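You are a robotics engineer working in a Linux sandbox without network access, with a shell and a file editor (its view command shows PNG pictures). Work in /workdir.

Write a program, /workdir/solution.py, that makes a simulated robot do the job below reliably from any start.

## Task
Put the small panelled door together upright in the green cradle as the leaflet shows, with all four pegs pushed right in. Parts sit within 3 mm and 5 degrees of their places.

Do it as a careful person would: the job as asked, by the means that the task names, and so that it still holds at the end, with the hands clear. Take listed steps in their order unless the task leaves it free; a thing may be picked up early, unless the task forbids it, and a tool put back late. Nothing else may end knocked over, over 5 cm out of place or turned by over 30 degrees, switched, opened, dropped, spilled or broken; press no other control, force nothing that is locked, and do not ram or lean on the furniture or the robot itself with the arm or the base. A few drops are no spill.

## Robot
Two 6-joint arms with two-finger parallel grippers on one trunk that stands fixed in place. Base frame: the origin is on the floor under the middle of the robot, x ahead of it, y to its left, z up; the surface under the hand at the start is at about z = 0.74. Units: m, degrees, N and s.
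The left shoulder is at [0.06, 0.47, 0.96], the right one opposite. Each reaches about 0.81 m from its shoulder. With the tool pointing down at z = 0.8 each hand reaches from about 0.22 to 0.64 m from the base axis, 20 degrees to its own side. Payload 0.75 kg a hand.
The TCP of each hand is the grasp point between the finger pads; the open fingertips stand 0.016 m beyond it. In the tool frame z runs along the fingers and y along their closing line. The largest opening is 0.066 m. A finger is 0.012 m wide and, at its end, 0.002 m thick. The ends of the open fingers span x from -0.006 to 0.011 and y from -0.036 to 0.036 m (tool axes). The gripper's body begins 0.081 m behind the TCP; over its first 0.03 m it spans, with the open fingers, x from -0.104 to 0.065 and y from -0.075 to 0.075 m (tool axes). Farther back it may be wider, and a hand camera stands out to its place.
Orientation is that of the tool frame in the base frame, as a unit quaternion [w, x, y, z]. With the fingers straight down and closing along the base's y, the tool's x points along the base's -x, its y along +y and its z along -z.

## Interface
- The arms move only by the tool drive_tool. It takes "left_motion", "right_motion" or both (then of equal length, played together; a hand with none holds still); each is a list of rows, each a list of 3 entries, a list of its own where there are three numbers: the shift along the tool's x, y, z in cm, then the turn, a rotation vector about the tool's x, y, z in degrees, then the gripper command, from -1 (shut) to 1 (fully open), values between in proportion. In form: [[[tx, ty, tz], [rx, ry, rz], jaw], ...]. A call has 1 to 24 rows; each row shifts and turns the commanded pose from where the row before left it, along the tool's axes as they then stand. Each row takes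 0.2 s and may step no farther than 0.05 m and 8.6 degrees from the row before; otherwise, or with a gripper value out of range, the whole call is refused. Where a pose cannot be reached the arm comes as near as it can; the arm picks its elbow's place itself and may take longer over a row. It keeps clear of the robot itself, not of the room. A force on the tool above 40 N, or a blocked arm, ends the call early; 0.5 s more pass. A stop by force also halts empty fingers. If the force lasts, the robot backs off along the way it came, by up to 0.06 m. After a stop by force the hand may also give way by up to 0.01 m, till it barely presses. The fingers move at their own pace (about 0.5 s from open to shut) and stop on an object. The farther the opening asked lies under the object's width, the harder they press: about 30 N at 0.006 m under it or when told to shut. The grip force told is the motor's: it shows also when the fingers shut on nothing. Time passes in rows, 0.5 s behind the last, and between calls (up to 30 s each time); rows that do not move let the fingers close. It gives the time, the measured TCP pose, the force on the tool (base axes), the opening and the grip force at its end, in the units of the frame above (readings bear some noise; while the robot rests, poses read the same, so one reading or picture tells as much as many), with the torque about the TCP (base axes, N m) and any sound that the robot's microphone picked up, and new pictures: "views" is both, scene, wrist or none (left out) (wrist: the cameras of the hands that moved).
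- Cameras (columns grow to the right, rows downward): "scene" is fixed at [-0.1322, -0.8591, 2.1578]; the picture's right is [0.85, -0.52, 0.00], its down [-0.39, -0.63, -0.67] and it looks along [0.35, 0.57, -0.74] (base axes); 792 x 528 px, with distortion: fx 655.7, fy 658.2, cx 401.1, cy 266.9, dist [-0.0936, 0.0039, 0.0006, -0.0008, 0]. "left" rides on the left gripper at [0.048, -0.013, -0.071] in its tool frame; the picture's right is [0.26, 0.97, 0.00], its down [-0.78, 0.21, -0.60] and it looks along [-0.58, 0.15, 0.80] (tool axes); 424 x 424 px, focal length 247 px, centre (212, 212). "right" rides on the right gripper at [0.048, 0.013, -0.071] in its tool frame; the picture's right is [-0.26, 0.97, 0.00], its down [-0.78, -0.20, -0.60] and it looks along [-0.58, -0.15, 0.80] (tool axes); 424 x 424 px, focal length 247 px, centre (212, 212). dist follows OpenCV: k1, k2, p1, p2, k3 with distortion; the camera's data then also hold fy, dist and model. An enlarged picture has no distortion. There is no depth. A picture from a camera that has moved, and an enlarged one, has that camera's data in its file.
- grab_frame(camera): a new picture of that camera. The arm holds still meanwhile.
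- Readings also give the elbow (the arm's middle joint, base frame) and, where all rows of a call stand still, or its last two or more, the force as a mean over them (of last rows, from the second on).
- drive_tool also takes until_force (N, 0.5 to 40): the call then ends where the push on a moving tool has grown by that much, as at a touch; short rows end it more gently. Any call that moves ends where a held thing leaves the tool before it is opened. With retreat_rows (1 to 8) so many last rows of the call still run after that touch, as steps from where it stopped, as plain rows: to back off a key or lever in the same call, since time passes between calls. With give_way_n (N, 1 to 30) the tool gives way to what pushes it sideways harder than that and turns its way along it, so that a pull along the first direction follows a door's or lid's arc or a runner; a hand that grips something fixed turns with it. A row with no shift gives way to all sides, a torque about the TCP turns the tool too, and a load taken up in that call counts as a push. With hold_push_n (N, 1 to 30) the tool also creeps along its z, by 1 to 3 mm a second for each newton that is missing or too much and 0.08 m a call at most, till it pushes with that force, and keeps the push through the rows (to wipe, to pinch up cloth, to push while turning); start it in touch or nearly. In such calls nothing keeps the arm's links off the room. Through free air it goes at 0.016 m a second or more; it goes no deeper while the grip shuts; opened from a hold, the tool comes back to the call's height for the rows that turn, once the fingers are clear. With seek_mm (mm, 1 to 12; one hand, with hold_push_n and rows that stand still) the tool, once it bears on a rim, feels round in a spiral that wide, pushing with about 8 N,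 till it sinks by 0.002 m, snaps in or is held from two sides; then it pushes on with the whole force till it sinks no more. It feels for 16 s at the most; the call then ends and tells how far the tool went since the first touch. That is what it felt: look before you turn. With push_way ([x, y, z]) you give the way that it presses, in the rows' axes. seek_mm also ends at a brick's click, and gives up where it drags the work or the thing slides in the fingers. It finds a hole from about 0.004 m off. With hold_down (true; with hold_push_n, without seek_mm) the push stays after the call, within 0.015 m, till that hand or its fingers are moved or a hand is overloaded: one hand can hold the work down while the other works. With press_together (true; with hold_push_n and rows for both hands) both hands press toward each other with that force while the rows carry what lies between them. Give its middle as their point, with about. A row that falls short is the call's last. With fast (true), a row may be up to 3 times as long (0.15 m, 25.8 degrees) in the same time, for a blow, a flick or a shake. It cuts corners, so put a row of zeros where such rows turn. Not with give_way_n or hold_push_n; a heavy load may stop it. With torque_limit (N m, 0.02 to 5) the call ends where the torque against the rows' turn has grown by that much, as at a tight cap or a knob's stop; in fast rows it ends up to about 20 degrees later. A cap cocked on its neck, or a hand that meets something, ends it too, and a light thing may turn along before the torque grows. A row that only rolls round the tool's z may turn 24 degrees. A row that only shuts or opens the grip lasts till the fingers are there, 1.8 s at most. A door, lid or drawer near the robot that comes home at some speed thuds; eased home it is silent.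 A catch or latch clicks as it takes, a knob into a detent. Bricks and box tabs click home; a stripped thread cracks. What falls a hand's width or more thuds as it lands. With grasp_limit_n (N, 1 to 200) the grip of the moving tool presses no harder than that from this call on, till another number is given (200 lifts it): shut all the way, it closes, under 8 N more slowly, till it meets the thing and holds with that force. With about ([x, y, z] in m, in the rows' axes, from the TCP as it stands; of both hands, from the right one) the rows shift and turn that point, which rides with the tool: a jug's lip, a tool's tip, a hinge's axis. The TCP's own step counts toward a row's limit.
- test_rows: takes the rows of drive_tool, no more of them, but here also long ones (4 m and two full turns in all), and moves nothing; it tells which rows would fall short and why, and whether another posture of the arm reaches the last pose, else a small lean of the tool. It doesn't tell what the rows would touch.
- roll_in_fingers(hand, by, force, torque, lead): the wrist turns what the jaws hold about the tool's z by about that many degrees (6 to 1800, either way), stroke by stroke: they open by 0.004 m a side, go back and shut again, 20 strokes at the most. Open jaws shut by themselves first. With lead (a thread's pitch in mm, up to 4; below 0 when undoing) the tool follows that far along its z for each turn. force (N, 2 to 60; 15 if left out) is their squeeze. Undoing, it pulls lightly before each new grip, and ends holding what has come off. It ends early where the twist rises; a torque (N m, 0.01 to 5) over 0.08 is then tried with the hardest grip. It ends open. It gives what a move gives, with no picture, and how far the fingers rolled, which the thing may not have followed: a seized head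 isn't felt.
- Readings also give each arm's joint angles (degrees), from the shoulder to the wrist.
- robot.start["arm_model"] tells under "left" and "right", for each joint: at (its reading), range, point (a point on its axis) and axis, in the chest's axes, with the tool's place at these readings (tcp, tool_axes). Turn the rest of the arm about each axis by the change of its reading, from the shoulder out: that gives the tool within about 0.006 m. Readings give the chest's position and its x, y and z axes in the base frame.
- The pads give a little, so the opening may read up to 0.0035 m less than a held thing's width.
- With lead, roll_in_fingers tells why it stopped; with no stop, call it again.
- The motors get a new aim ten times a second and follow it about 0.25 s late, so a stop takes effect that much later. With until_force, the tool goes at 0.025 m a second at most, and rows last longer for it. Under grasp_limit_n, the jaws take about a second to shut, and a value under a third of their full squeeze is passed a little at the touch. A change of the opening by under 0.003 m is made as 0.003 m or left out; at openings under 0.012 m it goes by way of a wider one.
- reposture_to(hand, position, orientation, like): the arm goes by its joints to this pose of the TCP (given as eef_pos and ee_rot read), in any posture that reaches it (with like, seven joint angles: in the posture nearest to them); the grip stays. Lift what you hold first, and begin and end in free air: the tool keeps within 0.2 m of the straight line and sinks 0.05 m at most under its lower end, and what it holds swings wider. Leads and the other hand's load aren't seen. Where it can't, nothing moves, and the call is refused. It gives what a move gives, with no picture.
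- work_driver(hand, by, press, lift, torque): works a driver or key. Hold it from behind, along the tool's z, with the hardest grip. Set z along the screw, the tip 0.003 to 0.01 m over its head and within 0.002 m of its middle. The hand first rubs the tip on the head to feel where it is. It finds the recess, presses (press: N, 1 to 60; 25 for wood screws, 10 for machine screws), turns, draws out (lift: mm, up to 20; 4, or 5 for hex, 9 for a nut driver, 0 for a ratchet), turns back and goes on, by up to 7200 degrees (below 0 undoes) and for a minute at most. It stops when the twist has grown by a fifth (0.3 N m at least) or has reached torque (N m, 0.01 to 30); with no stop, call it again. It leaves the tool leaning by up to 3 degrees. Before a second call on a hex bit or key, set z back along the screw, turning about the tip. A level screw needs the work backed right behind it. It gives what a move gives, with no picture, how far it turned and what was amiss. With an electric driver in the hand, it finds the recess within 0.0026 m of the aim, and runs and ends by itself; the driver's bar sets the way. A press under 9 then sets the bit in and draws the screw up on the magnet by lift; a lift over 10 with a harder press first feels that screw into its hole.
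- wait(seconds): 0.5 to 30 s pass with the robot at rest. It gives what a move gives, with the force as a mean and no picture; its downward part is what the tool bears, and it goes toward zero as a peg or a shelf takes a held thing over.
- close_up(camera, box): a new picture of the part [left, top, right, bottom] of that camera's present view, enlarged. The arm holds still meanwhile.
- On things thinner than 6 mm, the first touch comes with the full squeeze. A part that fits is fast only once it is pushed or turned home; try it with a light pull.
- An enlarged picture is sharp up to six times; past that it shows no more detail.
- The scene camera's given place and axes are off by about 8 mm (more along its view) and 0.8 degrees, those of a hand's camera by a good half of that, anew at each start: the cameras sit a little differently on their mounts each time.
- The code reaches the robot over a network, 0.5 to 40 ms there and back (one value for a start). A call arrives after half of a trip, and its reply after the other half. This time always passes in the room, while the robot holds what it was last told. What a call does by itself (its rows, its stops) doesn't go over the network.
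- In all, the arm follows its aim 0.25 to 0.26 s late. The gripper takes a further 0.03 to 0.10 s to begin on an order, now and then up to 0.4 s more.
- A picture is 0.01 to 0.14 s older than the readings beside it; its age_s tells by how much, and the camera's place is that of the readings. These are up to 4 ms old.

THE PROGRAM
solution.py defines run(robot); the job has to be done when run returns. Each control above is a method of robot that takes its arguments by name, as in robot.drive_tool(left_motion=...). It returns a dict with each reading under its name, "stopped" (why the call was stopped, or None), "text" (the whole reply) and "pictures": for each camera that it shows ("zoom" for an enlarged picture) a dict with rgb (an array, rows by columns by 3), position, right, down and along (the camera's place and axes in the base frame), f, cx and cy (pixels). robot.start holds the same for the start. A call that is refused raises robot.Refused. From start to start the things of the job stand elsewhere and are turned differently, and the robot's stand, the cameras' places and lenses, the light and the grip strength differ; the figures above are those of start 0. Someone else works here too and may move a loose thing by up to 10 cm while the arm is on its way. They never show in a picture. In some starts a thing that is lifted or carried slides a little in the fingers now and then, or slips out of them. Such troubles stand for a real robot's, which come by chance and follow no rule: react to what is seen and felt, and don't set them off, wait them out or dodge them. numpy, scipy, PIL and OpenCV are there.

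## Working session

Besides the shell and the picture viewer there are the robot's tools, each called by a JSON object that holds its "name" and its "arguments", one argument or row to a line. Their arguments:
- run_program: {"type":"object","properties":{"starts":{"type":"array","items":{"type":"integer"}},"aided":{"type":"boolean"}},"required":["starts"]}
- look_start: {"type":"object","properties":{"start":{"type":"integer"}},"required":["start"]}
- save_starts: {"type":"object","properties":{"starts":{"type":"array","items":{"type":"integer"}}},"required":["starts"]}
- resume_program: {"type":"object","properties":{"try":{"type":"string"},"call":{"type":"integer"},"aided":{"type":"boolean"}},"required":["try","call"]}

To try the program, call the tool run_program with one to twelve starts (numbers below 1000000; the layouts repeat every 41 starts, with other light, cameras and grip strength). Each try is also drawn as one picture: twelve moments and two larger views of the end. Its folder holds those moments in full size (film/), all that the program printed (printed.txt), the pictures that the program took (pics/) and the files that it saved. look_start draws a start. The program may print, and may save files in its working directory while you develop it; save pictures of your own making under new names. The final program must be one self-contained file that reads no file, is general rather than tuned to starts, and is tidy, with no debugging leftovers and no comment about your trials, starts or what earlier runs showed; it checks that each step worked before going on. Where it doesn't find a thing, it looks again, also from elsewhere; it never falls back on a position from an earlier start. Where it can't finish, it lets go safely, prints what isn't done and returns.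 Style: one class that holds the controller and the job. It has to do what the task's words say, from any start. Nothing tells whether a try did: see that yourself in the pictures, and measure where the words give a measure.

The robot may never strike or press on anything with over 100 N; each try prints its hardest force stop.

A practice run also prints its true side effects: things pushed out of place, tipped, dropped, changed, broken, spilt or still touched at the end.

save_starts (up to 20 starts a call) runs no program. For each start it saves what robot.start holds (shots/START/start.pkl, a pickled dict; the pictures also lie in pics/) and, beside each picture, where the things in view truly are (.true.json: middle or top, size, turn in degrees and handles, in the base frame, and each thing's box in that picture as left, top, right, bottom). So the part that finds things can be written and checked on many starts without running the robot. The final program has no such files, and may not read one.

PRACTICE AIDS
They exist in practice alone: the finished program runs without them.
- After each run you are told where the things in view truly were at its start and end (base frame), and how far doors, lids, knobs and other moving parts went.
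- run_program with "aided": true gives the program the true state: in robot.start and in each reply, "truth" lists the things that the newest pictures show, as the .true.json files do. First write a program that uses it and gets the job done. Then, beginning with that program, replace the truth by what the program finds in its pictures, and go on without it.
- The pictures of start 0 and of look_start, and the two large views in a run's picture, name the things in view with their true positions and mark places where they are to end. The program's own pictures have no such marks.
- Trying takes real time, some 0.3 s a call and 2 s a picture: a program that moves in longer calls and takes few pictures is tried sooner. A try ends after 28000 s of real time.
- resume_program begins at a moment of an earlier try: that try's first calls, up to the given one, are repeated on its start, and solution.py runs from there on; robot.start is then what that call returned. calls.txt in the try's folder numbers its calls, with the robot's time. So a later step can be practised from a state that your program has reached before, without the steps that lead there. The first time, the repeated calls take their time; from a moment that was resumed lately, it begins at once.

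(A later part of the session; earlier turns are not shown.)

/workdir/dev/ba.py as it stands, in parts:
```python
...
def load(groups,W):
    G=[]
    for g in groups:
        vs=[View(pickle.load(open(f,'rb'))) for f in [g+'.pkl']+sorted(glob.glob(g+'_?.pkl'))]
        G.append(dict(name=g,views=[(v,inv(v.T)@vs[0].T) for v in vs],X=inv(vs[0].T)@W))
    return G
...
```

```bash
cd /workdir; python3 - <<'E'
import pickle,numpy as np
np.set_printoptions(precision=2,suppress=True,linewidth=200)
L=pickle.load(open('runs/012_start0/L.pk','rb'))
for i,(tag,a,q,tau,t) in enumerate(L):
    if i<45 or 58<i<80 or 120<=i<150: print(tag,t,'aim',a,'q',q,'tau',tau)
E
```

```text
('q1', 0.02) 123.7 aim [0.   0.01 0.   0.   0.   0.  ] q [-0.05  1.67  0.11  0.18  0.08  0.08] tau [ 0.46 -0.16 -1.   -0.14 -0.77 -0.01]
('q1', 0.02) 125.4 aim [0. 0. 0. 0. 0. 0.] q [-0.04  1.67  0.14  0.16  0.09  0.15] tau [ 0.32 -0.02 -0.84 -0.16 -0.67 -0.01]
('q1', 0.02) 127.1 aim [0.   0.01 0.   0.   0.   0.  ] q [-0.06  1.64  0.17  0.19  0.04  0.17] tau [ 0.4  -0.18 -0.85 -0.14 -0.64 -0.01]
('q1', 0.02) 128.8 aim [0. 0. 0. 0. 0. 0.] q [-0.05  1.63  0.19  0.2   0.05  0.17] tau [ 0.46 -0.18 -0.83 -0.13 -0.65 -0.02]
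('q1', 0.02) 130.6 aim [0.   0.01 0.   0.   0.   0.  ] q [-0.05  1.61  0.23  0.18  0.02  0.18] tau [ 0.23  0.03 -0.58 -0.13 -0.46 -0.03]
('q1', 0.02) 132.3 aim [0. 0. 0. 0. 0. 0.] q [-0.05  1.6   0.25  0.18  0.05  0.18] tau [ 0.18 -0.06 -0.56 -0.09 -0.41  0.01]
('q1', 0.02) 134.0 aim [0.   0.01 0.   0.   0.   0.  ] q [-0.04  1.6   0.26  0.12  0.05  0.21] tau [ 0.26  0.06 -0.53 -0.1  -0.49 -0.03]
('q1', 0.02) 135.8 aim [0. 0. 0. 0. 0. 0.] q [-0.03  1.59  0.27  0.12  0.06  0.21] tau [ 0.19  0.06 -0.39 -0.03 -0.34  0.04]
('q1', 0.02) 137.5 aim [0.   0.01 0.   0.   0.   0.  ] q [-0.03  1.59  0.27  0.12  0.06  0.21] tau [ 0.23 -0.   -0.43 -0.07 -0.35 -0.02]
('q1', 0.02) 139.2 aim [0. 0. 0. 0. 0. 0.] q [-0.03  1.58  0.28  0.13  0.07  0.21] tau [ 0.17  0.12 -0.34 -0.02 -0.33  0.01]
('q1', 0.05) 141.0 aim [0.   0.03 0.   0.   0.   0.  ] q [-0.03  1.57  0.28  0.13  0.07  0.2 ] tau [ 0.17  0.16 -0.27 -0.   -0.3  -0.01]
('q1', 0.05) 142.7 aim [0. 0. 0. 0. 0. 0.] q [-0.03  1.57  0.31  0.13  0.08  0.21] tau [ 0.25  0.15 -0.25 -0.03 -0.32 -0.05]
('q1', 0.05) 144.4 aim [0.   0.03 0.   0.   0.   0.  ] q [-0.03  1.57  0.31  0.13  0.08  0.21] tau [ 0.07  0.05 -0.26 -0.04 -0.21 -0.02]
('q1', 0.05) 146.2 aim [0. 0. 0. 0. 0. 0.] q [-0.03  1.54  0.36  0.12  0.03  0.21] tau [ 0.15  0.   -0.32 -0.04 -0.28  0.  ]
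('q1', 0.05) 147.9 aim [0.   0.03 0.   0.   0.   0.  ] q [-0.03  1.54  0.36  0.12  0.03  0.21] tau [ 0.07  0.01 -0.26 -0.05 -0.21 -0.01]
('q1', 0.05) 149.6 aim [0. 0. 0. 0. 0. 0.] q [-0.03  1.53  0.36  0.12  0.04  0.21] tau [ 0.11  0.08 -0.26 -0.06 -0.25 -0.  ]
('q1', 0.05) 151.4 aim [0.   0.03 0.   0.   0.   0.  ] q [-0.03  1.53  0.36  0.12  0.04  0.21] tau [ 0.13 -0.03 -0.32 -0.07 -0.28 -0.05]
('q1', 0.05) 153.1 aim [0. 0. 0. 0. 0. 0.] q [-0.01  1.52  0.37  0.07  0.06  0.19] tau [-0.02  0.08 -0.16 -0.03 -0.17 -0.01]
('q1', 0.05) 154.8 aim [0.   0.03 0.   0.   0.   0.  ] q [-0.01  1.52  0.37  0.07  0.06  0.19] tau [ 0.11  0.13 -0.15 -0.03 -0.2  -0.06]
('q1', 0.05) 156.6 aim [0. 0. 0. 0. 0. 0.] q [-0.01  1.51  0.37  0.07  0.06  0.18] tau [ 0.14  0.02 -0.2  -0.02 -0.17  0.01]
('q1', 0.1) 158.3 aim [0.   0.05 0.   0.   0.   0.  ] q [-0.02  1.48  0.55  0.08  0.01  0.19] tau [ 0.46  0.27 -0.43 -0.02 -0.52 -0.04]
('q1', 0.1) 160.0 aim [0. 0. 0. 0. 0. 0.] q [-0.02  1.49  0.51  0.12  0.17  0.22] tau [ 0.41  0.34 -0.06  0.05 -0.31 -0.03]
('q1', 0.1) 161.8 aim [0.   0.05 0.   0.   0.   0.  ] q [-0.02  1.47  0.51  0.11  0.18  0.22] tau [-0.48  0.56 -0.04 -0.07 -0.17 -0.02]
('q1', 0.1) 163.5 aim [0. 0. 0. 0. 0. 0.] q [-0.    1.47  0.51  0.12  0.18  0.22] tau [-0.35  0.45  0.1   0.01 -0.07  0.  ]
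('q1', 0.1) 165.2 aim [0.   0.05 0.   0.   0.   0.  ] q [-0.01  1.46  0.52  0.09  0.12  0.28] tau [ 0.39 -0.49 -0.35 -0.04 -0.08 -0.02]
('q1', 0.1) 166.9 aim [0. 0. 0. 0. 0. 0.] q [-0.01  1.46  0.51  0.09  0.12  0.28] tau [-0.3  -0.1   0.   -0.1   0.07 -0.05]
('q1', 0.1) 168.7 aim [0.   0.05 0.   0.   0.   0.  ] q [-0.01  1.46  0.5   0.09  0.18  0.28] tau [0.26 0.7  0.59 0.23 0.07 0.02]
('q1', 0.1) 170.4 aim [0. 0. 0. 0. 0. 0.] q [-0.    1.44  0.5   0.09  0.16  0.27] tau [-0.23  0.8   0.48  0.13  0.02  0.02]
('q1', 0.1) 172.1 aim [0.   0.05 0.   0.   0.   0.  ] q [-0.02  1.43  0.5   0.11  0.05  0.29] tau [-0.6  -0.05  0.17 -0.07  0.28  0.01]
('q1', 0.1) 173.9 aim [0. 0. 0. 0. 0. 0.] q [-0.02  1.42  0.51  0.09  0.17  0.27] tau [-0.44  0.6   0.7   0.13  0.29 -0.01]
('q1', 0.2) 175.6 aim [0.   0.11 0.   0.   0.   0.  ] q [-0.02  1.47  0.45  0.04  0.15  0.3 ] tau [-0.21  0.65  0.37  0.07  0.06  0.01]
('q1', 0.2) 177.3 aim [0. 0. 0. 0. 0. 0.] q [-0.02  1.45  0.46  0.08  0.14  0.26] tau [ 0.74 -0.43 -1.37 -0.25 -0.96 -0.01]
('q1', 0.2) 179.1 aim [0.   0.11 0.   0.   0.   0.  ] q [-0.01  1.45  0.45  0.04  0.14  0.27] tau [-0.57  0.01 -0.22 -0.13 -0.03  0.  ]
('q1', 0.2) 180.8 aim [0. 0. 0. 0. 0. 0.] q [-0.02  1.45  0.45  0.07  0.11  0.28] tau [ 0.13 -0.27 -0.35 -0.09 -0.17 -0.01]
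('q1', 0.2) 182.5 aim [0.   0.11 0.   0.   0.   0.  ] q [-0.02  1.43  0.46  0.07  0.06  0.28] tau [ 0.17  0.08  0.15  0.05  0.12 -0.01]
('q1', 0.2) 184.2 aim [0. 0. 0. 0. 0. 0.] q [-0.03  1.43  0.45  0.07  0.05  0.27] tau [-0.16  0.55  0.47  0.09  0.15 -0.03]
('q1', 0.2) 186.0 aim [0.   0.11 0.   0.   0.   0.  ] q [-0.02  1.43  0.43  0.06  0.12  0.27] tau [-0.23  0.3   0.33  0.01  0.16 -0.04]
('q1', 0.2) 187.7 aim [0. 0. 0. 0. 0. 0.] q [0.01 1.43 0.42 0.06 0.03 0.29] tau [ 0.39  0.04 -0.3  -0.   -0.34  0.03]
('q1', 0.2) 189.4 aim [0.   0.11 0.   0.   0.   0.  ] q [0.01 1.42 0.43 0.06 0.04 0.29] tau [0.17 0.55 0.87 0.29 0.4  0.01]
('q1', 0.2) 191.2 aim [0. 0. 0. 0. 0. 0.] q [-0.    1.42  0.42  0.05  0.03  0.28] tau [-0.09 -0.05  0.25  0.08  0.19  0.04]
('q1', 0.4) 192.9 aim [0.   0.22 0.   0.   0.   0.  ] q [-0.    1.4   0.45  0.29  0.05  0.3 ] tau [-0.76  0.05  1.23  0.16  0.97 -0.01]
('q1', 0.4) 194.6 aim [0. 0. 0. 0. 0. 0.] q [0.01 1.4  0.38 0.5  0.24 0.02] tau [-0.29  0.53  1.1   0.27  0.6   0.03]
('q1', 0.4) 196.4 aim [0.   0.22 0.   0.   0.   0.  ] q [-0.    1.39  0.37  0.5   0.24  0.01] tau [-0.33  0.78  1.77  0.45  1.04  0.05]
('q1', 0.4) 198.1 aim [0. 0. 0. 0. 0. 0.] q [ 0.02  1.42  0.3   0.48  0.37 -0.02] tau [-0.59  0.07  0.19 -0.09  0.2  -0.01]
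('q1', 0.4) 199.8 aim [0.   0.22 0.   0.   0.   0.  ] q [ 0.01  1.41  0.29  0.5   0.25 -0.  ] tau [-0.07 -0.34 -0.04 -0.02  0.19  0.02]
('q1', 0.8) 225.8 aim [0. 0. 0. 0. 0. 0.] q [-0.04  1.46  0.34  0.47  0.23 -0.01] tau [-0.15  0.84  1.09  0.27  0.48  0.  ]
('q5', 0.02) 227.5 aim [0.   0.   0.   0.   0.   0.03] q [-0.02  1.44  0.35  0.51  0.35 -0.  ] tau [-0.63  0.6   0.83  0.12  0.47  0.03]
('q5', 0.02) 229.3 aim [0. 0. 0. 0. 0. 0.] q [-0.03  1.42  0.3   0.63  0.34 -0.3 ] tau [-1.12  0.32  1.03  0.08  0.82  0.  ]
('q5', 0.02) 231.0 aim [0.   0.   0.   0.   0.   0.03] q [-0.03  1.43  0.26  0.61  0.36 -0.29] tau [-0.31  0.3   1.3   0.19  0.87 -0.06]
('q5', 0.02) 232.8 aim [0. 0. 0. 0. 0. 0.] q [-0.04  1.43  0.23  0.65  0.35 -0.28] tau [ 0.25  0.43  0.29  0.14 -0.03 -0.01]
('q5', 0.02) 234.5 aim [0.   0.   0.   0.   0.   0.03] q [-0.04  1.42  0.22  0.64  0.35 -0.29] tau [-0.42  0.27  0.3  -0.02  0.18 -0.01]
('q5', 0.02) 236.2 aim [0. 0. 0. 0. 0. 0.] q [-0.04  1.44  0.17  0.65  0.36 -0.28] tau [-0.4   0.84  0.67  0.18  0.21  0.05]
('q5', 0.02) 237.9 aim [0.   0.   0.   0.   0.   0.03] q [-0.06  1.43  0.15  0.7   0.34 -0.29] tau [-0.25  0.63  0.79  0.19  0.38  0.02]
('q5', 0.02) 239.7 aim [0. 0. 0. 0. 0. 0.] q [-0.08  1.41  0.13  0.68  0.33 -0.3 ] tau [-0.27  0.02  0.18  0.02  0.15  0.01]
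('q5', 0.02) 241.4 aim [0.   0.   0.   0.   0.   0.03] q [-0.09  1.41  0.12  0.68  0.32 -0.31] tau [ 0.51  0.52 -0.16  0.06 -0.4  -0.01]
('q5', 0.02) 243.2 aim [0. 0. 0. 0. 0. 0.] q [-0.09  1.41  0.12  0.68  0.32 -0.31] tau [ 0.28 -0.47 -0.84 -0.18 -0.46  0.01]
('q5', 0.05) 244.9 aim [0.   0.   0.   0.   0.   0.08] q [-0.09  1.39  0.12  0.7   0.39 -0.41] tau [-0.5   0.02  1.08  0.16  0.87  0.  ]
('q5', 0.05) 246.6 aim [0. 0. 0. 0. 0. 0.] q [-0.09  1.43  0.04  0.72  0.44 -0.4 ] tau [-0.07 -0.27 -0.09 -0.09  0.06 -0.03]
('q5', 0.05) 248.4 aim [0.   0.   0.   0.   0.   0.08] q [-0.08  1.42  0.05  0.68  0.45 -0.39] tau [-0.21  0.42  0.23  0.01  0.08 -0.03]
('q5', 0.05) 250.1 aim [0. 0. 0. 0. 0. 0.] q [-0.07  1.42  0.03  0.68  0.44 -0.39] tau [-0.06 -0.21  0.23  0.02  0.28 -0.01]
('q5', 0.05) 251.8 aim [0.   0.   0.   0.   0.   0.08] q [-0.07  1.42  0.03  0.68  0.44 -0.39] tau [ 0.13 -0.69 -1.22 -0.33 -0.62 -0.05]
('q5', 0.05) 253.6 aim [0. 0. 0. 0. 0. 0.] q [-0.08  1.4   0.07  0.66  0.39 -0.33] tau [-0.58 -0.14  0.12 -0.06  0.24  0.01]
('q5', 0.05) 255.3 aim [0.   0.   0.   0.   0.   0.08] q [-0.06  1.38  0.09  0.71  0.37 -0.37] tau [-0.44  0.28  0.61  0.06  0.41 -0.01]
('q5', 0.05) 257.0 aim [0. 0. 0. 0. 0. 0.] q [-0.06  1.38  0.06  0.71  0.36 -0.37] tau [-0.44  0.44  0.73  0.14  0.42  0.02]
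('q5', 0.05) 258.8 aim [0.   0.   0.   0.   0.   0.08] q [-0.05  1.38  0.06  0.68  0.35 -0.31] tau [-0.33 -0.44 -0.98 -0.32 -0.46 -0.02]
('q5', 0.05) 260.5 aim [0. 0. 0. 0. 0. 0.] q [-0.05  1.38  0.06  0.68  0.35 -0.31] tau [-0.32  0.28  0.46  0.01  0.28 -0.01]
edge 334.2 aim [0.8 2.  1.2 0.7 0.7 1. ] q [0.57 2.52 1.68 0.7  0.36 1.49] tau [-0.01 -1.12 -0.78 -0.16 -0.14  0.03]
('sweep', 0.004) 336.7 aim [0.82 2.02 1.23 0.74 0.74 1.04] q [0.69 2.79 1.72 0.61 0.42 1.52] tau [-0.29 -0.24  0.23  0.04  0.28  0.01]
('sweep', 0.004) 339.2 aim [0.83 2.04 1.26 0.78 0.78 1.08] q [0.77 2.98 1.66 1.18 1.23 0.97] tau [-0.43 -0.06  0.59  0.07  0.51  0.02]
('sweep', 0.004) 341.8 aim [0.85 2.06 1.28 0.82 0.82 1.12] q [0.8  3.1  1.57 1.26 1.27 0.95] tau [-0.74 -0.23  1.28  0.14  1.16 -0.01]
('sweep', 0.004) 344.3 aim [0.86 2.08 1.31 0.86 0.86 1.16] q [0.88 3.14 1.54 1.27 1.27 0.98] tau [ 0.33 -0.59 -0.53 -0.12 -0.2  -0.02]
('sweep', 0.004) 346.9 aim [0.88 2.1  1.34 0.9  0.9  1.2 ] q [0.89 3.16 1.57 1.22 1.12 1.16] tau [-0.3  -0.24 -0.1  -0.09  0.06 -0.04]
('sweep', 0.004) 349.4 aim [0.9  2.12 1.37 0.94 0.94 1.24] q [0.9  3.2  1.75 1.48 1.46 1.18] tau [-1.58  0.01  1.77  0.15  1.58 -0.01]
('sweep', 0.004) 351.9 aim [0.91 2.14 1.4  0.98 0.98 1.28] q [0.92 3.24 1.67 1.57 1.38 1.12] tau [ 0.11 -0.7  -0.73 -0.19 -0.25 -0.  ]
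('sweep', 0.004) 354.5 aim [0.93 2.16 1.42 1.02 1.02 1.32] q [1.02 3.22 1.74 1.57 1.41 1.17] tau [ 0.33 -0.63 -0.57 -0.11 -0.21 -0.03]
('sweep', 0.004) 357.0 aim [0.94 2.18 1.45 1.06 1.06 1.36] q [1.17 3.26 1.85 1.5  1.47 1.58] tau [ 0.66 -0.77 -1.21 -0.21 -0.66 -0.02]
('sweep', 0.004) 359.6 aim [0.96 2.2  1.48 1.1  1.1  1.4 ] q [1.17 3.32 1.8  1.89 1.88 1.42] tau [-0.5  -0.17  0.52  0.02  0.57 -0.04]
('sweep', 0.004) 362.1 aim [0.98 2.22 1.51 1.14 1.14 1.44] q [1.27 3.33 1.79 1.92 1.87 1.38] tau [-0.27  0.09  0.91  0.18  0.69 -0.01]
('sweep', 0.004) 364.6 aim [0.99 2.24 1.54 1.18 1.18 1.48] q [1.29 3.38 1.75 1.92 1.89 1.51] tau [-0.13 -1.09 -0.73 -0.24 -0.03 -0.02]
('sweep', 0.004) 367.2 aim [1.01 2.26 1.56 1.22 1.22 1.52] q [1.46 3.47 1.9  1.79 2.31 1.8 ] tau [-1.33  0.91  1.97  0.33  1.27 -0.  ]
('sweep', 0.004) 369.7 aim [1.02 2.28 1.59 1.26 1.26 1.56] q [1.51 3.56 1.81 1.81 2.41 1.79] tau [-1.4  -0.15  1.6   0.17  1.47 -0.  ]
('sweep', 0.004) 372.2 aim [1.04 2.3  1.62 1.3  1.3  1.6 ] q [1.52 3.62 1.73 2.19 2.45 1.29] tau [ 0.18  0.14  0.93  0.23  0.63 -0.05]
('sweep', 0.004) 374.8 aim [1.06 2.32 1.65 1.34 1.34 1.64] q [1.55 3.63 1.76 2.18 2.34 1.27] tau [-0.6  -0.81 -0.45 -0.28  0.14 -0.03]
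('sweep', 0.004) 377.3 aim [1.07 2.34 1.68 1.38 1.38 1.68] q [1.65 3.65 1.75 2.22 2.46 1.42] tau [-0.1  -0.42 -0.17 -0.11  0.06 -0.04]
('sweep', 0.004) 379.9 aim [1.09 2.36 1.7  1.42 1.42 1.72] q [1.71 3.74 1.73 2.5  2.89 1.39] tau [-0.87  0.32  1.26  0.14  0.91  0.  ]
('sweep', 0.004) 382.4 aim [1.1  2.38 1.73 1.46 1.46 1.76] q [1.74 3.77 1.7  2.53 2.87 1.4 ] tau [-0.78 -0.44  0.54 -0.04  0.72  0.  ]
('sweep', 0.004) 385.0 aim [1.12 2.4  1.76 1.5  1.5  1.8 ] q [1.82 3.81 1.67 2.51 2.86 1.4 ] tau [-0.56 -0.58 -0.18 -0.21  0.23 -0.03]
edge 389.3 aim [0.32 0.4  0.56 0.8  0.8  0.8 ] q [1.71 3.39 0.37 1.88 2.56 0.66] tau [ 0.28  1.2   0.15  0.2  -0.45  0.06]
('sweep', 0.012) 391.8 aim [0.27 0.34 0.48 0.68 0.68 0.68] q [1.55 3.29 0.33 1.86 2.5  0.67] tau [-0.15  1.36  0.83  0.32  0.05  0.09]
('sweep', 0.012) 394.4 aim [0.22 0.28 0.39 0.56 0.56 0.56] q [1.43 3.22 0.29 1.63 2.42 0.4 ] tau [ 0.22  1.66  0.93  0.36 -0.09  0.01]
('sweep', 0.012) 396.9 aim [0.18 0.22 0.31 0.44 0.44 0.44] q [ 1.22  3.1  -0.01  1.21  1.79  0.39] tau [ 1.12  0.17 -1.16 -0.   -1.07  0.07]
('sweep', 0.012) 399.4 aim [0.13 0.16 0.22 0.32 0.32 0.32] q [1.13 2.97 0.1  1.21 1.77 0.27] tau [ 1.26  0.99 -0.53  0.18 -1.01  0.06]
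('sweep', 0.012) 402.0 aim [0.08 0.1  0.14 0.2  0.2  0.2 ] q [ 0.98  2.63  0.24  0.88  1.13 -0.13] tau [ 1.61  0.78 -1.54 -0.05 -1.73 -0.02]
('sweep', 0.012) 404.5 aim [0.03 0.04 0.06 0.08 0.08 0.08] q [ 0.86  2.59  0.3   0.78  1.16 -0.15] tau [ 0.84  0.51 -0.69 -0.01 -0.83  0.01]
('sweep', 0.012) 407.1 aim [-0.02 -0.02 -0.03 -0.04 -0.04 -0.04] q [ 0.67  2.54  0.07  0.98  1.27 -0.7 ] tau [-0.21  1.27  1.31  0.36  0.46  0.01]
('sweep', 0.012) 409.6 aim [-0.06 -0.08 -0.11 -0.16 -0.16 -0.16] q [ 0.65  2.47 -0.07  0.58  0.88 -0.42] tau [ 0.36  0.79 -0.07  0.12 -0.48  0.02]
```

```bash
cd /workdir; ls; ls dev dev/src runs; wc -l dev/src/*.py dev/tail.py; cat dev/mk.sh
```

```text
dev
lay.py
m.png
pics
runs
shots
solution.py
start0
dev:
ba.pk
ba.py
base.py
cal.pk
cal1.py
cal1.txt
cal2.py
cal3.py
e1.py
e2.py
e3.py
e4.py
e5.py
e6.py
fb.py
he.pk
kin.py
lib0.py
look.py
mk.sh
model0.py
mont.py
params.pk
sol.py
src
t1.py
t2.py
t3.py
t_board.py
tail.py
vis0.py
x1.py
x2.py

dev/src:
a_geo.py
b_kit.py
c_vis.py
d_ctl.py
e_see.py
f_start.py

runs:
002_start0
003_start0
004_start0
005_start0
006_start0
007_start0
008_start2
008_start5
009_start0
010_start0
011_start0
012_start0
  206 dev/src/a_geo.py
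   85 dev/src/b_kit.py
  115 dev/src/c_vis.py
  283 dev/src/d_ctl.py
  187 dev/src/e_see.py
   34 dev/src/f_start.py
   76 dev/tail.py
  986 total
#!/bin/bash
cd /workdir/dev
cat src/*.py > sol.py
if [ -n "$1" ]; then cat sol.py tail.py $1.py > ../solution.py; else cp sol.py ../solution.py; fi
python3 -c "import ast;ast.parse(open('../solution.py').read())"; wc -l sol.py
```

```bash
cd /workdir/dev; cat src/a_geo.py src/b_kit.py
```

```text
"""Puts the panelled door together in its cradle.

Lengths are in mm, joint angles in degrees and twists in mm and radians. Unless a name says
otherwise, a pose is a 4 x 4 matrix in the frame of the kit's board: the origin lies on the board
under the middle of the cradle, x points away from the robot, y to its left and z up.
"""
import heapq
import itertools
from types import SimpleNamespace as Bag

import cv2
import numpy as np
from scipy.spatial.transform import Rotation

X, Y, Z = 0, 1, 2


# ---------------------------------------------------------------- poses

def pose_of(rotation, position):
    rotation, position = np.asarray(rotation, float), np.asarray(position, float)
    pose = np.zeros(np.broadcast_shapes(rotation.shape[:-2], position.shape[:-1]) + (4, 4))
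    pose[..., :3, :3], pose[..., :3, 3], pose[..., 3, 3] = rotation, position, 1
    return pose


def shift(x=0.0, y=0.0, z=0.0):
    return pose_of(np.eye(3), np.stack(np.broadcast_arrays(x, y, z), -1))


def turn(axis, degrees):
    angle = np.radians(degrees)
    pose = np.tile(np.eye(4), np.shape(angle) + (1, 1))
    i, j = (axis + 1) % 3, (axis + 2) % 3
    pose[..., i, i] = pose[..., j, j] = np.cos(angle)
    pose[..., j, i], pose[..., i, j] = np.sin(angle), -np.sin(angle)
    return pose


def inv(pose):
    back = np.swapaxes(pose[..., :3, :3], -1, -2)
    return pose_of(back, -(back @ pose[..., :3, 3:])[..., 0])


def apply(pose, points):
    """Moves points (..., 3); a stack of poses gives a stack of results."""
    points = np.asarray(points, float)
    moved = points.reshape(-1, 3) @ np.swapaxes(pose[..., :3, :3], -1, -2) + pose[..., None, :3, 3]
    return moved.reshape(pose.shape[:-2] + points.shape)


def motion(twist):
    twist = np.asarray(twist, float)
    rotation = Rotation.from_rotvec(twist[..., 3:].reshape(-1, 3)).as_matrix()
    return pose_of(rotation.reshape(twist.shape[:-1] + (3, 3)), twist[..., :3])


def twist_of(pose):
    vector = Rotation.from_matrix(pose[..., :3, :3].reshape(-1, 3, 3)).as_rotvec()
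    return np.concatenate([pose[..., :3, 3], vector.reshape(pose.shape[:-2] + (3,))], -1)


def six(mm, degrees):
    """A twist from lengths and angles, each given as one number or as three."""
    return np.concatenate([np.broadcast_to(mm, 3), np.radians(np.broadcast_to(degrees, 3))])


def adjoint(pose):
    """Carries a twist from the frame of the pose to the frame in which the pose is given."""
    rotation = pose[:3, :3]
    return np.block([[rotation, np.cross(pose[:3, 3], rotation.T).T], [np.zeros((3, 3)), rotation]])


def norm(vectors):
    return np.linalg.norm(vectors, axis=-1)


def unit(vectors):
    return vectors / (norm(vectors)[..., None] + 1e-12)


def grid(*axes):
    return np.array(list(itertools.product(*axes)), float).T


# ---------------------------------------------------------------- convex blocks of eight corners

def box(x0, x1, y0, y1, z0, z1):
    return grid((x0, x1), (y0, y1), (z0, z1)).T


def face_normals(blocks):
    a, b, c, d = np.array([[0, 1, 3, 2], [4, 5, 7, 6], [0, 1, 5, 4], [2, 3, 7, 6], [0, 2, 6, 4], [1, 3, 7, 5]]).T
    normals = unit(np.cross(blocks[:, c] - blocks[:, a], blocks[:, d] - blocks[:, b]))
    outward = (blocks[:, a] + blocks[:, c]) / 2 - blocks.mean(1, keepdims=True)
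    return normals * np.sign((normals * outward).sum(-1, keepdims=True))


def separation(first, second):
    """The distance between paired blocks along their best separating axis; below 0 they overlap."""
    edges = [blocks[:, [1, 3, 5, 7, 2, 4]] - blocks[:, [0, 2, 4, 6, 0, 0]] for blocks in (first, second)]
    crossed = np.cross(edges[0][:, :, None], edges[1][:, None]).reshape(-1, 36, 3) + 1e-6
    axes = np.concatenate([face_normals(first), face_normals(second), unit(crossed)], 1).transpose(0, 2, 1)
    a, b = first @ axes, second @ axes
    return np.maximum(a.min(1) - b.max(1), b.min(1) - a.max(1)).max(1)


def clearance(moving, fixed, enough):
    """For each set of moving blocks (n, m, 8, 3), the gap to the fixed ones, up to enough."""
    low, high = moving.min(2)[:, :, None], moving.max(2)[:, :, None]
    rough = np.maximum(low - fixed.max(1), fixed.min(1) - high).max(-1)
    gaps = np.full(len(moving), float(enough))
    n, m, k = np.nonzero(rough < enough)
    for start in range(0, len(n), 4000):
        some = slice(start, start + 4000)
        np.minimum.at(gaps, n[some], separation(moving[n[some], m[some]], fixed[k[some]]))
    return gaps


def hidden(eye, points, blocks, grown=-0.03):
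    """Tells for each point whether a block stands between it and the eye."""
    result = np.zeros(len(points), bool)
    rays = (points - eye).astype(np.float32)
    centres = blocks.mean(1) - eye
    radii = norm(blocks - blocks.mean(1, keepdims=True)).max(1) + abs(grown)
    along = unit(rays) @ centres.T
    ray, block = np.nonzero((norm(centres) ** 2 - along ** 2 < radii ** 2) & (along > -radii))
    normals = face_normals(blocks)
    room = ((blocks - eye) @ normals.transpose(0, 2, 1)).max(1) + grown
    slope = np.einsum('nfi,ni->nf', normals[block], rays[ray]) + 1e-9
    reach = room[block] / slope
    enter = np.where(slope < 0, reach, 0).max(1, initial=0)
    leave = np.where(slope > 0, reach, 1).min(1, initial=1)
    result[ray[enter < leave]] = True
    return result


# ---------------------------------------------------------------- the arms

UPPER_ARM, FOREARM, HAND, CRANK = 305.9, 300.0, 199.7, 11.31
JOINT_LOW = np.array([-120, -70, CRANK + 13, -168, 12, -170])
JOINT_HIGH = np.array([120, 67, 150, 168, 116, 170])
JOINT_LEVER = np.array([11.0, 11.0, 8.0, 4.0, 4.0, 2.5])
FULL_OPENING = 66.0
FINGERTIP = np.array([2.5, 0.0, 16.0])


def links(q):
    """The frames after each of the six joints, from the shoulder; the last one is the tool's."""
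    q = np.moveaxis(np.asarray(q, float), -1, 0)
    steps = [turn(Z, q[0]), turn(Y, q[1] + CRANK), shift(z=UPPER_ARM) @ turn(Y, q[2] - CRANK),
             shift(z=FOREARM) @ turn(Z, q[3]), turn(Y, q[4]), turn(Z, q[5]) @ shift(z=HAND)]
    return np.stack(list(itertools.accumulate(steps, np.matmul)), -3)


def forward(q):
    return links(q)[..., 5, :, :]


def inverse(tool):
    """The joint angles for tool poses given from the shoulder; out of reach the elbow is straight."""
    wrist = tool[..., :3, 3] - HAND * tool[..., :3, 2]
    bend = np.arccos(np.clip((norm(wrist) ** 2 - UPPER_ARM ** 2 - FOREARM ** 2) / (2 * UPPER_ARM * FOREARM), -1, 1))
    lean = (np.arctan2(norm(wrist[..., :2]), wrist[..., 2])
            - np.arctan2(FOREARM * np.sin(bend), UPPER_ARM + FOREARM * np.cos(bend)))
    waist = np.arctan2(wrist[..., 1], wrist[..., 0])
    rest = inv(turn(Z, np.degrees(waist)) @ turn(Y, np.degrees(lean + bend))) @ tool
    q = [waist, lean, bend, np.arctan2(rest[..., 1, 2], rest[..., 0, 2]),
         np.arccos(np.clip(rest[..., 2, 2], -1, 1)), np.arctan2(rest[..., 2, 1], -rest[..., 2, 0])]
    return np.degrees(np.stack(q, -1)) + [0, -CRANK, CRANK, 0, 0, 0]


def jacobian(q, point=None):
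    """The twist of a point of the hand (by default the TCP) per degree of each joint."""
    frames = links(q)
    axes = np.stack([frames[..., joint, :3, axis] for joint, axis in enumerate((Z, Y, Y, Z, Y, Z))], -2)
    place = apply(frames[..., 5, :, :], np.zeros(3) if point is None else point)
    speeds = np.cross(axes, place[..., None, :] - frames[..., :3, 3])
    return np.radians(np.swapaxes(np.concatenate([speeds, axes], -1), -1, -2))


def gravity(q, load=0.0):
    """The torques in N m that the links' weights and a load in kg put on the joints."""
    hand = -9.81e-3 * np.degrees(0.65 * jacobian(q, [-10, 0, -100]) + load * jacobian(q))[..., Z, :]
    upper, fore = np.sin(np.radians(q[..., 1] + CRANK)), np.sin(np.radians(q[..., 1] + q[..., 2]))
    hand[..., 1] += 3.8 * upper + 1.32 * fore
    hand[..., 2] += 1.32 * fore
    return hand


def hand_blocks(side, opening):
    """The hand in its tool frame: the two fingers first, then the body and the camera."""
    finger = np.array([[-26, 3, -50], [-2.5, 0, 16.3], [-15, 30, -50], [-2.5, 2, 16.3],
                       [31, 3, -50], [7.5, 0, 16.3], [21, 30, -50], [7.5, 2, 16.3]]) + [0, opening / 2, 0]
    root, lens = box(-26, 31, opening / 2 - 8, opening / 2 + 30, -72, -50), -13 * side
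    return np.array([finger, finger * [1, -1, 1], root, root * [1, -1, 1],
                     box(-22, 22, -76, 76, -101, -70), box(-34, 34, -76, 76, -102, -88),
                     box(-31, 31, -31, 31, -228, -100), box(-106, -54, -24, 24, -145, -104),
                     box(-56, -28, -22, 22, -139, -118), box(36, 68, lens - 25, lens + 25, -112, -64)])


def camera_mount(side):
    axes = np.array([[0.256 * side, 0.9666, 0], [-0.776, 0.205 * side, -0.5965], [-0.5765, 0.1535 * side, 0.8026]])
    return pose_of(Rotation.from_matrix(axes.T).as_matrix(), [48, -13 * side, -71])


# ---------------------------------------------------------------- the kit

def ring(centre, axis, radius):
    angles = np.linspace(0, 2 * np.pi, 17)
    points = np.tile(np.array(centre, float), (17, 1))
    points[:, (axis + 1) % 3] += radius * np.cos(angles)
    points[:, (axis + 2) % 3] += radius * np.sin(angles)
    return np.stack([points[:-1], points[1:]], 1)


def joinery(boxes, cuts=(), holes=(), hull=None, doubt=0.06):
    """A shape made of boxes less cuts: its edges, its solid blocks and a simpler hull."""
    boxes, cuts = (np.array(item, float).reshape(-1, 3, 2) for item in (boxes, cuts))
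    ticks = [np.unique(np.concatenate([boxes, cuts])[:, axis]) for axis in range(3)]
    middles = np.stack(np.meshgrid(*[(t[1:] + t[:-1]) / 2 for t in ticks], indexing='ij'), -1)[..., None, :]
    in_box, in_cut = (((middles > b[:, :, 0]) & (middles < b[:, :, 1])).all(-1).any(-1) for b in (boxes, cuts))
    solid = in_box & ~in_cut
    edges = [edge for centre in holes for edge in ring(centre, X, HOLE_RADIUS)]
    for axis in range(3):
        i, j = (axis + 1) % 3, (axis + 2) % 3
        cells = np.pad(solid.transpose(i, j, axis), 1).astype(int)
        around = cells[1:, 1:] + cells[1:, :-1] + cells[:-1, 1:] + cells[:-1, :-1]
        for count in (1, 3):
            change = np.diff((around == count).astype(int), axis=2)
            for (a, b, start), (_, _, end) in zip(np.argwhere(change == 1), np.argwhere(change == -1)):
                edge = np.zeros((2, 3))
                edge[:, i], edge[:, j], edge[:, axis] = ticks[i][a], ticks[j][b], ticks[axis][[start, end]]
                edges.append(edge)
    blocks, uncovered = [], solid.copy()
    for low in np.argwhere(solid):
        if uncovered[tuple(low)]:
            high = low + 1
            for axis in (Z, Y, X):
                while (high[axis] < solid.shape[axis]
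                       and solid[tuple(map(slice, low, high + np.eye(3, dtype=int)[axis]))].all()):
                    high[axis] += 1
            uncovered[tuple(map(slice, low, high))] = False
            blocks.append(box(*[ticks[axis][end[axis]] for axis in range(3) for end in (low, high)]))
    return Bag(edges=np.array(edges), blocks=np.array(blocks), rods=(), doubt=doubt,
               hull=np.array([box(*item.ravel()) for item in (boxes if hull is None else np.array(hull))]))


def turned(rods, rings):
    """A shape turned about z: rods are (from, to, radius) and rings are (height, radius)."""
    cores = np.array([box(-0.9 * r, 0.9 * r, -0.37 * r, 0.37 * r, low, high) for low, high, r in rods])
    return Bag(edges=np.concatenate([ring((0, 0, z), Z, r) for z, r in rings]), rods=rods, doubt=0.1,
               blocks=apply(turn(Z, np.arange(0, 180, 45)), cores).reshape(-1, 8, 3),
               hull=np.array([box(-r, r, -r, r, low, high) for low, high, r in rods]))


def rail(height, groove):
    return joinery([(-10, 10, -88.6, 88.6, 0, height), (-3.45, 3.45, -125, 125, 0, height)],
                   [(-3.85, 3.85, -98, 98, *groove)],
                   [(x, y, height / 2) for x in (-3.45, 3.45) for y in (-HOLE_Y, HOLE_Y)])


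HOLE_Y, HOLE_RADIUS = 107.0, 4.85
SHAPES = {
    'board': joinery([(-210, 109.5, -389.5, 389.5, -18, 0), (17, 63, 177, 381, 0, 34.6), (-46, 66, -350, -190, 0, 24.5),
                      (-105.4, -75, 169.4, 351, 0, 15.8), (-49.7, -35.5, -102, 102, 0, 8),
                      (-25, 25, 145.5, 160, 0, 8), (-25, 25, -160, -145.5, 0, 8)], doubt=0.3),
    'cradle': joinery([(-35, 35, -145, 145, 0, 45), (10.45, 35, -145, 145, 0, 75)],
                      [(-10.45, 10.45, -125.5, 125.5, 36, 80)]),
    'bottom rail': rail(44, (35, 45)),
    'top rail': rail(36, (-1, 9)),
    'stile': joinery([(-10, 10, -17.9, 17.9, 0, 209.9)],
                     [(-3.85, 3.85, -20, 20, 173.5, 211), (-3.85, 3.85, -20, 20, -1, 44.5),
                      (-3.85, 3.85, -20, -8.9, -1, 211), (-3.85, 3.85, 8.9, 20, -1, 211)],
                     [(x, 0, z) for x in (-10, 10) for z in (22, 192)]),
    'muntin': joinery([(-10, -3.85, -15, 15, 8.4, 137.4), (3.85, 10, -15, 15, 8.4, 137.4), (-3.5, 3.5, -6, 6, 0, 145.8),
                       (-3.85, 3.85, -6, 6, 8.4, 137.4)], hull=[(-10, 10, -15, 15, 8.4, 137.4), (-3.5, 3.5, -6, 6, 0, 145.8)]),
    'panel': joinery([(-3.2, 3.2, -22.35, 22.35, 0, 145.9)], doubt=0.15),
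    'peg': turned([(1, 16, 4.5), (16, 29.5, 7)], [(1, 4.5), (16, 7), (29.5, 7)]),
}
KIT_PLACES = [('cradle', 0, 0), ('bottom rail', -100, 0), ('top rail', -165, 0), ('stile', 40, 350), ('stile', 40, 275),
              ('muntin', 40, 205), *[('panel', x, y) for x in (-30, 50) for y in (-225, -315)],
              *[('peg', -90, y) for y in (335, 285, 235, 185)]]
ROOM = np.array([box(-270, 600, -1500, 700, -200, -19), box(-900, 600, 625, 900, -200, 900),
                 box(185, 400, -260, 300, -19, 290), box(-270, 600, -1500, -560, -19, 50)])


WEIGHTS = {'bottom rail': 0.11, 'top rail': 0.09, 'stile': 0.075, 'muntin': 0.045, 'panel': 0.03, 'peg': 0.002}
WRIST_FOCUS, WRIST_SIZE = 246.9, 424
```

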